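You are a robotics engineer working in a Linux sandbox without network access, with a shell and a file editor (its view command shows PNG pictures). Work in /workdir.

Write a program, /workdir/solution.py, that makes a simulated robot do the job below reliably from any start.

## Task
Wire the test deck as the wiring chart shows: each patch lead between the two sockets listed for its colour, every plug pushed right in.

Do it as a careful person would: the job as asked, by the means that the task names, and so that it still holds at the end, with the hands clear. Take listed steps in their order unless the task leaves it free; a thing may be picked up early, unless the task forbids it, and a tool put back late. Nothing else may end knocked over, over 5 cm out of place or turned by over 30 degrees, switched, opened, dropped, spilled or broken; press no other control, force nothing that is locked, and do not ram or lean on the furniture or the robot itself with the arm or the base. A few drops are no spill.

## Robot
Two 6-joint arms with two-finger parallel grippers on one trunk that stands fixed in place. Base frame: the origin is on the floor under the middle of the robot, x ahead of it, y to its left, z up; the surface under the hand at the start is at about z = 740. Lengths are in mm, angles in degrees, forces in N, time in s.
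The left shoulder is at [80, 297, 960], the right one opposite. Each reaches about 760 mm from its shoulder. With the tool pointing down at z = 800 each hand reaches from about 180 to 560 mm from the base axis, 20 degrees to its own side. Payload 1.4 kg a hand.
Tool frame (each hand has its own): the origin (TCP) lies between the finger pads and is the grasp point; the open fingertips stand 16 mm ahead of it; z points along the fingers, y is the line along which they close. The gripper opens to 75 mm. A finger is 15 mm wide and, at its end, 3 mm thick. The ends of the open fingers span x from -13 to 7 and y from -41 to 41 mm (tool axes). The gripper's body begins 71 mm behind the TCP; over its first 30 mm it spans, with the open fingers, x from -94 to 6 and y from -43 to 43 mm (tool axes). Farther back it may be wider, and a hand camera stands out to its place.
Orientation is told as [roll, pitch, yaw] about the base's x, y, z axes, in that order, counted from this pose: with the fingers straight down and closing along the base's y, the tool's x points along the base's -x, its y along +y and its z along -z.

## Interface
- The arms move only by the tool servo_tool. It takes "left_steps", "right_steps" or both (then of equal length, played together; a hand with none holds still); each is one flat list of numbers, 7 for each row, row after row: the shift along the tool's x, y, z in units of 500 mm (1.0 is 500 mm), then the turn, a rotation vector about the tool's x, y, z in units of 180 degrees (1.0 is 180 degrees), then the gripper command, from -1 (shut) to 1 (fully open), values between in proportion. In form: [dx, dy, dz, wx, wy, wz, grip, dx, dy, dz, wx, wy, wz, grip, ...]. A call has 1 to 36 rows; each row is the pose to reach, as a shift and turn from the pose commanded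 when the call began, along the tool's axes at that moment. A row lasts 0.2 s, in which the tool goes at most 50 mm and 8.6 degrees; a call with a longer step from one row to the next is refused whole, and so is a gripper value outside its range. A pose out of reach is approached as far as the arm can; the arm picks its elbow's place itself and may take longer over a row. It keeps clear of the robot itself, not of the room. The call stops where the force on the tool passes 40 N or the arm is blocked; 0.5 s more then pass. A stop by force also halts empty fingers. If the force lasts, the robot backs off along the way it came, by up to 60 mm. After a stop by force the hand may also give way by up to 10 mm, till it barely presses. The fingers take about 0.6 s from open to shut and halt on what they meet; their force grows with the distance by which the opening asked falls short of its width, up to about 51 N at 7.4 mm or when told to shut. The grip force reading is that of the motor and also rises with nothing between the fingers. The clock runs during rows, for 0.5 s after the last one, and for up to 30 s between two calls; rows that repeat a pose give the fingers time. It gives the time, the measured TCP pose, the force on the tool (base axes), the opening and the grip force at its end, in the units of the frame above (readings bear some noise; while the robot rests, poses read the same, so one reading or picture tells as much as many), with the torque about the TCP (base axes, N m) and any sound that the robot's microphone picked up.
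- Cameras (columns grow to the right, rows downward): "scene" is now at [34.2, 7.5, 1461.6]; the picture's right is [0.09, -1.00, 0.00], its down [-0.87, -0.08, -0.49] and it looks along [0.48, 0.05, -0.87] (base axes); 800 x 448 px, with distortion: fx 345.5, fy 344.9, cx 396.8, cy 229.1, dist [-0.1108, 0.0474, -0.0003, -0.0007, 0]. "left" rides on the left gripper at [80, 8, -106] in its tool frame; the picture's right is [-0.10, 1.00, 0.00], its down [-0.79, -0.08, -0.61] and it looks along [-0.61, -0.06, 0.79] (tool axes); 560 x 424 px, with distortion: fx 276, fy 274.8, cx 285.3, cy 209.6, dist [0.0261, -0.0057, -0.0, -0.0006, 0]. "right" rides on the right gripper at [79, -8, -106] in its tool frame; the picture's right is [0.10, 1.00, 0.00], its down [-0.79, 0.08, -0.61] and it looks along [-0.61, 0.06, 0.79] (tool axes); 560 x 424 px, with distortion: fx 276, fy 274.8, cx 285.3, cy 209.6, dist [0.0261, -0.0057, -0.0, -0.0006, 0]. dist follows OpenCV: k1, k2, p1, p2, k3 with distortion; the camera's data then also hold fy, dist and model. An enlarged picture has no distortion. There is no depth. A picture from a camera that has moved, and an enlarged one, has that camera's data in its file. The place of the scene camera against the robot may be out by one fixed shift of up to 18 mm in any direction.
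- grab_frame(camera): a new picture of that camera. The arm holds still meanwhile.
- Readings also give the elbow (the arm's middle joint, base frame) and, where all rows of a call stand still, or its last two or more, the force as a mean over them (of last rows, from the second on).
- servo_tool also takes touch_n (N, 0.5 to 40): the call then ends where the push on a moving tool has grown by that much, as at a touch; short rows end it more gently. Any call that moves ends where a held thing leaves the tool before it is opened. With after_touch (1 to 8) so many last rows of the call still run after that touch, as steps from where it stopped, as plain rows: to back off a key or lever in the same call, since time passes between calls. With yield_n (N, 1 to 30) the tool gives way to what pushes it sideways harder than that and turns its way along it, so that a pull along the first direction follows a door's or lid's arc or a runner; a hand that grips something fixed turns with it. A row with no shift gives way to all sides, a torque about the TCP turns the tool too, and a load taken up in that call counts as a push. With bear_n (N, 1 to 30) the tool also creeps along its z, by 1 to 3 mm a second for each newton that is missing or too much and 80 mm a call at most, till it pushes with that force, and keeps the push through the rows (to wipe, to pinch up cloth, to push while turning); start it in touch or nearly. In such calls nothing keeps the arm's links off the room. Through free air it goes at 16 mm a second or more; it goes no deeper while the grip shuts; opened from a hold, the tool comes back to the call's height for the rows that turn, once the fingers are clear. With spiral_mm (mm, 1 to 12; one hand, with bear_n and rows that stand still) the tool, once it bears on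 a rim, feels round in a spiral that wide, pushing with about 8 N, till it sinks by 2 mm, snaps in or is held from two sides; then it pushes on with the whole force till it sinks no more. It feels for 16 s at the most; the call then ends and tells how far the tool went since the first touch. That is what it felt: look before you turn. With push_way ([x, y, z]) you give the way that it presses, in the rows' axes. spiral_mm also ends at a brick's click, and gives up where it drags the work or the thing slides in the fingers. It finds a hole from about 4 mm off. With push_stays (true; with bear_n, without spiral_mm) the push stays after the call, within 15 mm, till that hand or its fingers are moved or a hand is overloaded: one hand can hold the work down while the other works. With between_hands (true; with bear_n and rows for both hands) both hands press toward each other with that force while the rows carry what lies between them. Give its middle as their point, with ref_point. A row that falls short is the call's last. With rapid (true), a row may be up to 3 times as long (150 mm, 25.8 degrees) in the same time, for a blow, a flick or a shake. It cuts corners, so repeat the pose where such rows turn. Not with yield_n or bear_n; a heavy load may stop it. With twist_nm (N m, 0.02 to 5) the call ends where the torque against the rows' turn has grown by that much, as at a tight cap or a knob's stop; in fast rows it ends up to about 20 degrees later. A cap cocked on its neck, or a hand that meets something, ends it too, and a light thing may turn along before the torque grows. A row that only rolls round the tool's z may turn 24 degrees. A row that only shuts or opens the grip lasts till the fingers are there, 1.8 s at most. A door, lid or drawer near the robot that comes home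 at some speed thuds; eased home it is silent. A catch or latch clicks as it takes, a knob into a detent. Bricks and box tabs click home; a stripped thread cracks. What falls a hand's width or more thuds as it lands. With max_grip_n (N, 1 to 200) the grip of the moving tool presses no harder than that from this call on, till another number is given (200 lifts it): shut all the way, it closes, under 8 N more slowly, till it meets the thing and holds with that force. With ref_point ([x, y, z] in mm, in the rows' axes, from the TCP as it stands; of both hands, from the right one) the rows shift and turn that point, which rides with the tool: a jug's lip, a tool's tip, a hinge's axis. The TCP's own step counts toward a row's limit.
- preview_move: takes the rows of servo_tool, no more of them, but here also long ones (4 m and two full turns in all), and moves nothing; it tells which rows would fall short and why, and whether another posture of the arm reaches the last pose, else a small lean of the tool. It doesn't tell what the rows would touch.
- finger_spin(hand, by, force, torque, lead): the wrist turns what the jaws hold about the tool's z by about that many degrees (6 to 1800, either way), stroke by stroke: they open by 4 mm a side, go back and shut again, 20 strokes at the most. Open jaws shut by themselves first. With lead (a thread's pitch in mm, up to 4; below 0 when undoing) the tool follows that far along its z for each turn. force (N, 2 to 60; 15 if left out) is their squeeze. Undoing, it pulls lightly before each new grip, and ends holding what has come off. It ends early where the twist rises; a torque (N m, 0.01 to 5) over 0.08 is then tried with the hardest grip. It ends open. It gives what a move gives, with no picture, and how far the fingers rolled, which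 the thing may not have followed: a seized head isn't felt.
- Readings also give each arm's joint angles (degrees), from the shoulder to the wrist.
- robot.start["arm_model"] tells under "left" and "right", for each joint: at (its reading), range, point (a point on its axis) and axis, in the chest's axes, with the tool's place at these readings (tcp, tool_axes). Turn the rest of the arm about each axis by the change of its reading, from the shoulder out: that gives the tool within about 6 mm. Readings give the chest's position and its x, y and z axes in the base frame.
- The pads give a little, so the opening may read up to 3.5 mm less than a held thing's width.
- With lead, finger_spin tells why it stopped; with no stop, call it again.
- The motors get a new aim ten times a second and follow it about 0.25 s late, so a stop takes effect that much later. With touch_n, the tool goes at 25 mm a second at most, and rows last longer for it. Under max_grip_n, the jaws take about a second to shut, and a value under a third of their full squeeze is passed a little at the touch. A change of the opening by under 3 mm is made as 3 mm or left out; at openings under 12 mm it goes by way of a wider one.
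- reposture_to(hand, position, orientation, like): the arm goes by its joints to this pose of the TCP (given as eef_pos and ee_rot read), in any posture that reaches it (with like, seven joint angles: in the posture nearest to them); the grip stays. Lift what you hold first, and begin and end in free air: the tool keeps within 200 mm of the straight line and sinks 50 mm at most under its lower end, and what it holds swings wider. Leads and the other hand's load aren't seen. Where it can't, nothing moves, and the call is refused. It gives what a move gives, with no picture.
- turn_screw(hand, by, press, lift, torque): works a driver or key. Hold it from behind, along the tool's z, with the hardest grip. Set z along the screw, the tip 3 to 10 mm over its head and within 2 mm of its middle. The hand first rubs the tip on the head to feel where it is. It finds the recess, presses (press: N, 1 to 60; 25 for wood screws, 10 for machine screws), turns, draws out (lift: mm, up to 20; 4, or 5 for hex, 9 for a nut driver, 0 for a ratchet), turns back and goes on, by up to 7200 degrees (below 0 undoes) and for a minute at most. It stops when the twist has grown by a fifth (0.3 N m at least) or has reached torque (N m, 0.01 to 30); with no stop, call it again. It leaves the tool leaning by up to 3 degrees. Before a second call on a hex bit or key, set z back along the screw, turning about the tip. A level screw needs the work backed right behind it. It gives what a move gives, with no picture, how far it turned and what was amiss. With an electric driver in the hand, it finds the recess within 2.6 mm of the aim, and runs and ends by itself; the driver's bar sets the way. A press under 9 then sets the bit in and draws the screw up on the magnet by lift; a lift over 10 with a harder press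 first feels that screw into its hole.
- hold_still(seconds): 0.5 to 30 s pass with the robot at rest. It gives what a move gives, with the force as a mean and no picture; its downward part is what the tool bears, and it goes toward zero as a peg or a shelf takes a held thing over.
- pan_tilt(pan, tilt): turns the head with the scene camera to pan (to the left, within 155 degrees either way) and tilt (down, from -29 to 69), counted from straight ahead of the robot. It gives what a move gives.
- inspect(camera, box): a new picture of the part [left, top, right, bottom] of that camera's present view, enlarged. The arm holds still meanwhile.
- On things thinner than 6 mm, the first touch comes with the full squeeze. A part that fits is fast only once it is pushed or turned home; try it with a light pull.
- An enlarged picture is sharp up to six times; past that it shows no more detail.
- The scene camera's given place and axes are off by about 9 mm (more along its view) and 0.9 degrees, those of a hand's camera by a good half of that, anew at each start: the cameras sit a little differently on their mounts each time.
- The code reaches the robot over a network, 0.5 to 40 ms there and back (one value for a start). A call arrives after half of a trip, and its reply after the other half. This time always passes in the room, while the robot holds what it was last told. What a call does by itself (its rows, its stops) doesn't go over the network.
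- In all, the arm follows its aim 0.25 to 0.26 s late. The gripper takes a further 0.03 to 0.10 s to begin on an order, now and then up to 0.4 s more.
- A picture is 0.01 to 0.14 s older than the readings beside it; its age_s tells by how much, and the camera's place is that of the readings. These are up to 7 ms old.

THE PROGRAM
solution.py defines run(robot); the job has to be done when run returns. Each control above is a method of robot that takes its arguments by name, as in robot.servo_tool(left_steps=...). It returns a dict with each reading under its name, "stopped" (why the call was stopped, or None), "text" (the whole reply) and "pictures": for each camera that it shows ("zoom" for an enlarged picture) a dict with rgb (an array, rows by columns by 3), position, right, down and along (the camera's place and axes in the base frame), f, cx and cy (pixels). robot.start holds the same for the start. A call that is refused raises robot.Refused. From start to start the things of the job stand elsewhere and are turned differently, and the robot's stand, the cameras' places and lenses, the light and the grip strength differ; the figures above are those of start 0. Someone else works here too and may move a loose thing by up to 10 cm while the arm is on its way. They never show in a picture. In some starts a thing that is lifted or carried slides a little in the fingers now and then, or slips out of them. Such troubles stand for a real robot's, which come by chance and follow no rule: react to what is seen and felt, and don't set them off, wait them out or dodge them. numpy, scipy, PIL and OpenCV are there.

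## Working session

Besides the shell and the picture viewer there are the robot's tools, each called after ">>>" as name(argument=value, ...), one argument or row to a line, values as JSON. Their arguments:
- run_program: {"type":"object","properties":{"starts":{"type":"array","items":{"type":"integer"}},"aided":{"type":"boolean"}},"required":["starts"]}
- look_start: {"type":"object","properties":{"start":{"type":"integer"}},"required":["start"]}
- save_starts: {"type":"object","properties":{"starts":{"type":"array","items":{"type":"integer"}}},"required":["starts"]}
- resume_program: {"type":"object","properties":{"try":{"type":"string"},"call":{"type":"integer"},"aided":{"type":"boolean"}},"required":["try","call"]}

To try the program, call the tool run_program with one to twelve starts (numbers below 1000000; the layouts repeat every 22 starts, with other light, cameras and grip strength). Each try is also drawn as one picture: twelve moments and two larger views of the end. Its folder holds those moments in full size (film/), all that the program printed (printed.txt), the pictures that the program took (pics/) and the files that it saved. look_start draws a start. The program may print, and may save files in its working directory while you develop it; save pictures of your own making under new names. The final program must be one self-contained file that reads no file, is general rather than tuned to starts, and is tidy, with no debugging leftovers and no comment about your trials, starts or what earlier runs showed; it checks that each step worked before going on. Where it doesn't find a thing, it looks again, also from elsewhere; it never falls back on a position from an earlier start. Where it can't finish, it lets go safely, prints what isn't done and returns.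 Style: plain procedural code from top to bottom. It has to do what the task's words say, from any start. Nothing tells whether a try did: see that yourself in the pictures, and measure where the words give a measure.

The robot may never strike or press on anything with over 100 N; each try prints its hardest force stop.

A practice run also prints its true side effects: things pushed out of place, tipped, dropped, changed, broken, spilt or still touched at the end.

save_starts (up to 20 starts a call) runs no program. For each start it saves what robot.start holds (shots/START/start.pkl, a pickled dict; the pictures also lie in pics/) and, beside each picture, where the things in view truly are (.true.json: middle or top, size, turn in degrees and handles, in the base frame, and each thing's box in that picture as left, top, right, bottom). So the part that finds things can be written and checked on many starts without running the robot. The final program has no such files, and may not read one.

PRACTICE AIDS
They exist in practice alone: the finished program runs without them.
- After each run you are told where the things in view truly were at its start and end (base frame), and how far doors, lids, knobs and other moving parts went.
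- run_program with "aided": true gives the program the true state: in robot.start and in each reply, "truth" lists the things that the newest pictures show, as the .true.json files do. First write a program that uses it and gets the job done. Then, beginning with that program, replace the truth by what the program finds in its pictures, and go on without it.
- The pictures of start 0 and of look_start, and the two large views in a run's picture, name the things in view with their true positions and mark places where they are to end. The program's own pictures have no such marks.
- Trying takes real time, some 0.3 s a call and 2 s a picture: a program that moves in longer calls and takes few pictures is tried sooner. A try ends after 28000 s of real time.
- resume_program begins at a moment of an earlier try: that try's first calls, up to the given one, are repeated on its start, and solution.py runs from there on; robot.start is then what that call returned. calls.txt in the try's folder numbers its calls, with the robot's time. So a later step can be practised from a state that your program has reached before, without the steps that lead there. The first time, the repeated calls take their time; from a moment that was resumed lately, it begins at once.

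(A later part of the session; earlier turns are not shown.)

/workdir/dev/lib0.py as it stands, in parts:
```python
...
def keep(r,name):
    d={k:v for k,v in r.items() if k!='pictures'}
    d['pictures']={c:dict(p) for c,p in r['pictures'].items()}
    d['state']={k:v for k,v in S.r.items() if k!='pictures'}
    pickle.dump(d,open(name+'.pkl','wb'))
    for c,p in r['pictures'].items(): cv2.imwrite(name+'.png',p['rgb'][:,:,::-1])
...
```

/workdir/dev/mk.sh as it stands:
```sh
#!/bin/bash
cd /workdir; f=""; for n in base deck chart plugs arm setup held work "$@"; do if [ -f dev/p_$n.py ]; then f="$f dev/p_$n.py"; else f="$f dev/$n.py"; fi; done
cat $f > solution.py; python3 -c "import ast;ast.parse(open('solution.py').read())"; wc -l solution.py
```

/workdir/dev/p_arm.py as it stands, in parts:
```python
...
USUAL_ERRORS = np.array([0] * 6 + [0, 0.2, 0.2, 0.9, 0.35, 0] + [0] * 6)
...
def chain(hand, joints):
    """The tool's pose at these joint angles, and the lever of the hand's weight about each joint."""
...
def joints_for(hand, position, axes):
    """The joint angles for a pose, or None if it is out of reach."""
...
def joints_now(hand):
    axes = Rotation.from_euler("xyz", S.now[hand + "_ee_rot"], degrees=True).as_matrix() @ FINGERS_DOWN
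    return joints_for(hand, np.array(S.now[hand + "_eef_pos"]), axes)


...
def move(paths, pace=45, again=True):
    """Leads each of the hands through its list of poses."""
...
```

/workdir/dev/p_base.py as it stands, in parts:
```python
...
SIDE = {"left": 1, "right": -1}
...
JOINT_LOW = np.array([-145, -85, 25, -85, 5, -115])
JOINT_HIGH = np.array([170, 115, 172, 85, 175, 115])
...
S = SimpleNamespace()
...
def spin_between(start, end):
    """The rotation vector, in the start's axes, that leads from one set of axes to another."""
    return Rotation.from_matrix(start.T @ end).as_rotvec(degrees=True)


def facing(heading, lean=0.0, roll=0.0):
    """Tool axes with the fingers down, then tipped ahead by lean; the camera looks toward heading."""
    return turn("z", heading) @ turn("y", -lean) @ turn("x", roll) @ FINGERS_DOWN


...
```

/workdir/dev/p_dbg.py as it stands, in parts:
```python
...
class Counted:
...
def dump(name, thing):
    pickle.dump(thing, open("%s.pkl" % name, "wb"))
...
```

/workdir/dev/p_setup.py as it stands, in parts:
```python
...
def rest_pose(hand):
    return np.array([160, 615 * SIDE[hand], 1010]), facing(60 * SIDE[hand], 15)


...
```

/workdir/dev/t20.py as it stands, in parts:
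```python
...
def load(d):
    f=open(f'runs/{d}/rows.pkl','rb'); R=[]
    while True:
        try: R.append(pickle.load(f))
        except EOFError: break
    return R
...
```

```bash
cd /workdir; grep -H "left the tool" runs/0{1,2}*/trace.txt 2>/dev/null | sed 's/ r[0-9]* / /; s/runs.//; s/.trace.txt//; s/; the commanded pose is now the measured one//' | cut -c1-200; echo; for d in runs/02[012]_*; do echo -n "${d:5} $(grep -c '^   grip' $d/log.txt); "; done; cat start0/pics/000_scene.json | head -30 | tr -d '\n ' | cut -c1-300; ls dev/t1[5-9].py shots | tr '\n' ' '
```

```text
018_start29:#414 t531.4 l n9 loose_plugs p[271. 509. 997.] e[ 0.3 -0.1 28.3] F[0.1 0.2 1. ] op23.9 gf0  stopped in row 4 (right hand): the held thing left the tool thud
018_start29:#414 t531.4 r n9 loose_plugs p[ 273.5 -511.2  992. ] e[ -0.2   0.6 -28. ] F[-0.7  1.8 -0.9] op0.0 gf16  stopped in row 4 (right hand): the held thing left the tool thud
021_start30:#287 t439.6 l n3 turn_upright p[310.3  42.6 867.3] e[  21.5   -1.7 -149.2] F[-1.4 -0.5  1.1] op0.0 gf35  stopped in row 3 (right hand): the held thing left the tool 
021_start30:#942 t1406.2 l n19 loose_plugs p[317.4 386.  981.1] e[-1.4  2.3  0.2] F[-1.5 -0.6 -1.5] op0.0 gf12  stopped in row 15 (left hand): the held thing left the tool thud, thud
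021_start30:#942 t1406.2 r n19 loose_plugs p[ 374.9 -320.1  963.3] e[-1.8 -5.3 31.4] F[-0.5 -0.6 -1.3] op24.0 gf0  stopped in row 15 (left hand): the held thing left the tool thud, thud
021_start30:#992 t1457.3 r n3 turn_upright p[313.2  19.7 852.1] e[-33.9  -5.6 155.4] F[-0.6  0.   1.2] op0.0 gf39  stopped in row 3 (left hand): the held thing left the tool 
021_start30:#1851 t2773.4 r n3 pick p[285.9 -71.  788.9] e[ -0.8  -0.4 -21.8] F[ 0.3  1.1 -1.9] op0.0 gf39  stopped in row 3 (right hand): the held thing left the tool 
021_start32:#1002 t1544.8 l n5 let_go p[338.2 209.3 906.9] e[ 0.2  0.8 10.1] F[-1.  -0.1  0.1] op0.0 gf16  stopped in row 5 (left hand): the held thing left the tool thud, thud
021_start33:#86 t119.8 r n10 let_go p[331.5 126.5 865.4] e[-39.7 -10.  161. ] F[ 0.   0.8 -0.3] op24.0 gf0  stopped in row 6 (left hand): the held thing left the tool thud, thud, thud SHORT  arm can: 
021_start33:#651 t908.4 r n4 turn_upright p[304.9 230.9 862.2] e[-66.4 -13.8 174.8] F[ 0.5 -0.1 -0.2] op0.0 gf42  stopped in row 4 (left hand): the held thing left the tool 
021_start33:#764 t1042.2 l n9 loose_plugs p[ 222.1  561.6 1008. ] e[-0.1 -0.5 43.7] F[0.4 0.  0.9] op0.0 gf0  stopped in row 6 (left hand): the held thing left the tool thud
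021_start33:#764 t1042.2 r n9 loose_plugs p[ 216.1 -561.2 1003.6] e[ -0.4  -0.2 -44.3] F[-0.1  0.2  0. ] op24.0 gf0  stopped in row 6 (left hand): the held thing left the tool thud
021_start33:#1675 t2350.8 r n3 turn_upright p[326.3 121.2 849.9] e[-56.   -9.7 166.8] F[-1.5 -0.6  0.5] op0.0 gf39  stopped in row 3 (left hand): the held thing left the tool 
022_start39:#250 t353.4 l n36 lay_out p[298.3 262.5 879.5] e[-0.2 -0.2 11.6] F[-1.7  0.2 -1.8] op0.0 gf40  stopped in row 5 (left hand): the held thing left the tool thud

020_start26 3; 020_start27 2; 020_start29 2; 021_start30 30; 021_start31 23; 021_start32 16; 021_start33 19; 022_start34 7; 022_start35 6; 022_start36 7; 022_start37 5; 022_start38 8; 022_start39 10; {"position":[34.2,7.5,1461.6],"right":[0.0936,-0.9956,0.0],"down":[-0.8699,-0.0818,-0.4863],"along":[0.4842,0.0455,-0.8738],"f":345.5,"cx":396.8,"cy":229.1,"fy":344.9,"dist":[-0.1108,0.0474,-0.0003,-0.0007,0],"model":"radial","age_s":0.095}
dev/t15.py dev/t16.py dev/t17.py dev/t18.py  shots: 0 1 10 11 12 13 14 15 16 17 18 19 2 20 21 3 4 5 6 7 8 9 
```

```bash
cd /workdir; cat dev/p_chart.py | head -60; cat dev/t18.py | head -50
```

```text
# ---------------------------------------------------------------- colours and the chart

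# Each colour's hue, the hues that it spans to either side, and its least saturation.
HUES = {"red": (0, 14, 0.3), "orange": (25, 11, 0.45), "yellow": (49, 12, 0.4), "green": (138, 35, 0.25),
        "blue": (220, 20, 0.42), "purple": (278, 30, 0.22)}
COLOURS = list(HUES) + ["white", "black"]


def colour_share(rgb, colour, surround):
    """How much each pixel of a white-balanced picture looks like that colour; surround is the ground's brightness."""
    hue, _, top = np.moveaxis(cv2.cvtColor(rgb.astype(np.float32), cv2.COLOR_RGB2HSV), -1, 0)
    strength = (top - rgb.min(2)) / (top + 0.04)
    if colour == "white":
        return ramp(rgb.min(2) / surround, 1.05, 1.35) * ramp(strength, 0.35, 0.2)
    if colour == "black":
        return ramp(top / surround, 0.7, 0.45) * ramp(strength, 0.35, 0.2)
    middle, width, least = HUES[colour]
    return ramp(abs((hue - middle + 180) % 360 - 180), 1.3 * width, 0.7 * width) * ramp(strength, least - 0.06, least + 0.1)


def number_shape(ink):
    """A printed number, cut to its bounds and brought to a standard size, with its width over its height."""
    _, parts, boxes, _ = cv2.connectedComponentsWithStats((ink > 0.5).astype(np.uint8))
    digits = np.isin(parts, [n for n, box in enumerate(boxes) if n and box[3] > 28 and box[2] > 8])
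    if not digits.any():
        return np.zeros(576), 1.0
    x, y, width, height = cv2.boundingRect(digits.astype(np.uint8))
    shape = cv2.GaussianBlur(cv2.resize(ink[y:y + height, x:x + width], (24, 24), interpolation=cv2.INTER_AREA), (0, 0), 1).ravel()
    shape -= shape.mean()
    return shape / (length(shape) + 1e-6), width / height


def ink_of(picture):
    light = picture.mean(2)
    return ramp(light, np.percentile(light, 80), np.percentile(light, 3)).astype(np.float32)


def find_swatches(picture):
    """The middles of the legend's eight colour fields, upper row first, in a picture of 2 pixels a mm."""
    low = cv2.GaussianBlur(picture.min(2), (0, 0), 0.7)
    paper = cv2.morphologyEx(low, cv2.MORPH_CLOSE, np.ones((61, 61)))
    for level in (0.85, 0.9, 0.8, 0.75, 0.7):
        outlines, _ = cv2.findContours((low < level * paper).astype(np.uint8), cv2.RETR_LIST, cv2.CHAIN_APPROX_SIMPLE)
        found = []
        for outline in outlines:
            middle, sides, _ = cv2.minAreaRect(outline)
            _, _, width, height = cv2.boundingRect(outline)
            boxlike = cv2.contourArea(outline) > 0.85 * sides[0] * sides[1]
            if boxlike and 30 < width < 60 and 50 < height < 85 and all(np.hypot(*np.subtract(middle, m)) > 20 for m in found):
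                found.append(middle)
        if len(found) == 8:
            found = np.array(found)
            slope = np.linalg.svd(found - found.mean(0))[2][0]
            rows = found[np.argsort(found[:, 1] - found[:, 0] * slope[1] / slope[0])].reshape(2, 4, 2)
            return np.vstack([row[np.argsort(row[:, 0])] for row in rows])
    return None


import sys; sys.path.insert(0,'/workdir')
from solution import *
S.errors, S.base = {h: USUAL_ERRORS for h in SIDE}, np.zeros(4)
S.deck_origin,S.deck_axes=np.array([425,0,772.]),np.eye(3)
holder,H='left','right'
for y in (-60,0,90,180):
    p,R=meeting_pose(holder,y*SIDE[holder]); out=[room(holder,p,R)]
    for s in (98,60,5):
        own=helper_axes(holder,R,s,0,42); f,w=plug_axes(np.array([0,0,2,s,0]))
        o=p+R@(f+4*w)-own@[-10,0,10]
        out+= [min(room(H,o,own),room(H,o-50*own[:,2],own))]
    print(holder,y,np.round(out))
for dy in (-105,0,120):
    S.deck_origin[1]=dy
    print(dy,[(n+1,h[0],)+tuple(int(v) for v in socket_heading(h,USUAL_HOLD,n,-168*SIDE[h] if n<8 else 118*SIDE[h])) for n in (0,2,3,4,7,11) for h in hands_for(n)])
```

```bash
cd /workdir; python3 - <<'E'
import json,glob
for k in range(22):
    t=json.load(open(glob.glob(f'shots/{k}/pics/*scene.true.json')[0] if glob.glob(f'shots/{k}/pics/*scene.true.json') else glob.glob(f'shots/{k}/*scene*.true.json')[0]))
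    t=t if isinstance(t,list) else t.get('things',t)
    if k==0: print([x['name'] for x in t])
    d=[x for x in t if 'deck' in x['name']]
    print(k,[(x.get('centre') or x.get('middle') or x.get('top'),x.get('yaw')) for x in d][:1],end='; ')
E
cat > dev/x9.py <<'E'


def run(robot):
    S.robot, S.now, S.t0 = Counted(robot), robot.start, time.time()
    S.errors, S.base = {hand: USUAL_ERRORS * 0 for hand in SIDE}, np.zeros(4)
    S.opening, S.lag = dict.fromkeys(SIDE, 24), dict.fromkeys(SIDE, np.zeros(6))
    move({"left": [(np.array([330, 300, 900.]), facing(0))], "right": [rest_pose("right")]})
    p0, a0, _ = chain("left", joints_now("left") + S.lag["left"])
    out = []
    for z in (756, 830, 900):
        for y in (-150, -50, 50, 150, 250, 350, 450):
            for heading, lean, roll in ((-90, 0, 0), (-90, 0, 15), (-120, 0, 0), (-60, 0, 0), (-150, 0, 0), (0, 0, 0), (60, 0, 0)):
                axes = facing(heading, lean, roll)
                xs = [x for x in range(340, 119, -10) if joints_for("left", np.array([x, y, z]), axes) is not None and
                      min((joints_for("left", np.array([x, y, z]), axes) - JOINT_LOW).min(), (JOINT_HIGH - joints_for("left", np.array([x, y, z]), axes)).min()) > 0]
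                if not xs or (z > 756 and heading != -90) or (z > 756 and roll): continue
                rows = [v for x in xs for v in (*(a0.T @ (np.array([x, y, z]) - p0)) / 500, *spin_between(a0, axes) / 180, -0.36)]
                try:
                    t = robot.preview_move(left_steps=[float(v) for v in rows])["text"]
                except robot.Refused as e:
                    t = "REF " + str(e)
                out.append((y, z, heading, lean, roll, xs, t))
    dump("keep", out)
E
dev/mk.sh dbg x9
```

```text
['blue patch lead', 'blue banana plug', 'blue banana plug', 'red patch lead', 'red banana plug', 'red banana plug', 'white patch lead', 'white banana plug', 'white banana plug', 'yellow patch lead', 'yellow banana plug', 'yellow banana plug', 'purple patch lead', 'purple banana plug', 'purple banana plug', 'black patch lead']
0 []; 1 []; 2 []; 3 []; 4 []; 5 []; 6 []; 7 []; 8 []; 9 []; 10 []; 11 []; 12 []; 13 []; 14 []; 15 []; 16 []; 17 []; 18 []; 19 []; 20 []; 21 []; 1329 solution.py
```

>>> run_program(
  starts=[37],
  aided=true,
)

```text
start 37: the program ran to its end; ended at 5 s after 59 calls; force stops 0; side effects: none; picture: runs/026_start37/film.png
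truly, at the start (base frame, mm): blue patch lead middle [334.0, 343.0, 743.0]; blue banana plug middle [240.0, 375.0, 746.0], turned -94.0 degrees; blue banana plug middle [236.0, 324.0, 746.0], turned -94.0 degrees; red patch lead middle [350.0, 216.0, 743.0]; red banana plug middle [264.0, 265.0, 746.0], turned -104.0 degrees; red banana plug middle [251.0, 215.0, 746.0], turned -104.0 degrees; white patch lead middle [430.0, -316.0, 742.0]; white banana plug middle [360.0, -310.0, 746.0], turned -81.0 degrees; white banana plug middle [368.0, -361.0, 746.0], turned -81.0 degrees; yellow patch lead middle [375.0, -444.0, 743.0]; yellow banana plug middle [286.0, -399.0, 746.0], turned -102.0 degrees; yellow banana plug middle [275.0, -449.0, 746.0], turned -102.0 degrees; purple patch lead middle [678.0, 280.0, 743.0]; purple banana plug middle [607.0, 349.0, 746.0], turned -119.0 degrees; purple banana plug middle [581.0, 304.0, 746.0], turned -119.0 degrees; black patch lead middle [570.0, 185.0, 743.0]
truly, at the end (base frame, mm): blue patch lead middle [334.0, 343.0, 743.0]; blue banana plug middle [240.0, 375.0, 746.0], turned -94.0 degrees; blue banana plug middle [236.0, 324.0, 746.0], turned -94.0 degrees; red patch lead middle [350.0, 216.0, 743.0]; red banana plug middle [264.0, 265.0, 746.0], turned -104.0 degrees; red banana plug middle [251.0, 215.0, 746.0], turned -104.0 degrees; white patch lead middle [430.0, -316.0, 742.0]; white banana plug middle [360.0, -310.0, 746.0], turned -81.0 degrees; white banana plug middle [368.0, -361.0, 746.0], turned -81.0 degrees; yellow patch lead middle [375.0, -444.0, 743.0]; yellow banana plug middle [286.0, -399.0, 746.0], turned -102.0 degrees; yellow banana plug middle [275.0, -449.0, 746.0], turned -102.0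 degrees; purple patch lead middle [678.0, 280.0, 743.0]; purple banana plug middle [607.0, 349.0, 746.0], turned -119.0 degrees; purple banana plug middle [581.0, 304.0, 746.0], turned -119.0 degrees; black patch lead middle [570.0, 185.0, 743.0]
```

```bash
cd /workdir; python3 - <<'E'
import pickle,re
o=pickle.load(open('runs/026_start37/keep.pkl','rb'))
print(o[8][:6],o[8][6][:700])
T={}
for y,z,h,l,r,xs,t in o:
    m=[int(x) for x in re.findall(r"row (\d+)[^;)]*robot's body",t)]
    T.setdefault((z,h,r),[]).append('%d:%s'%(y,xs[min(m)-1]+10 if m else '<%d'%xs[-1]))
for k,v in T.items(): print(k,' '.join(v))
E
ls dev/*.pkl; grep -l "find_deck" dev/t*.py; grep -h "deck \[" runs/0{19,20,21,22,25}*/log.txt 2>/dev/null | sed 's/.*deck//' | sort -u | head -30
```

```text
(-50, 756, -90, 0, 15, [340, 330, 320, 310, 300, 290, 280, 270, 260, 250, 240, 230, 220, 210, 200, 190, 180, 170, 160, 150, 140, 130, 120]) left hand would fall short: row 13, 14, 15, 16, 17, 18, 19, 20, 21, 22, 23 (row 13: the arm would meet the robot's body; short by 8.0 mm and 0.0 degrees; no clear posture reaches the last pose from here)
(756, -90, 0) -150:210 -50:210 50:210 150:210 250:210 350:210 450:<290
(756, -90, 15) -150:230 -50:230 50:230 150:230 250:230 350:<240 450:<330
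(756, -120, 0) -150:250 -50:250 50:250 150:250 250:250
(756, -60, 0) -150:200 -50:200 50:200 150:200 250:200 350:200 450:200
(756, -150, 0) -150:260 -50:260 50:260 150:260 250:210
(756, 0, 0) -150:170 -50:170 50:170 150:170 250:210 350:210 450:170
(756, 60, 0) -150:<330 -50:<260 50:200 150:200 250:200 350:200 450:160
(830, -90, 0) -150:190 -50:190 50:190 150:190 250:190 350:190 450:<290
(900, -90, 0) -50:<120 50:<120 150:<120 250:150 350:170 450:<290
dev/pnp.pkl
dev/t10.py
dev/t11.py
dev/t3.py
dev/t4.py
dev/t5.py
dev/t7.py
 [ 410.1 -103.4  772. ]
 [366.9 -27.6 772. ] 0.68
 [366.9 -27.6 772. ] 0.71
 [372.9 -86.8 772. ] -0.41
 [412.  109.1 772. ] 0.01
 [418.9   1.8 772. ]
 [425.  102.8 772. ] 0.67
 [426.5 -16.3 772. ] -1.26
 [429.4  33.5 772. ] -0.22
 [429.5  34.  772. ] -0.20
 [431.7 -38.5 772. ] -0.83
 [431.9  61.5 772. ]
 [431.9 -38.5 772. ] -0.84
 [435.  -11.8 772. ] 0.01
 [438.1  61.9 772. ] -0.44
 [438.9  63.5 772. ] 0.22
 [439.   63.4 772. ] 0.22
```

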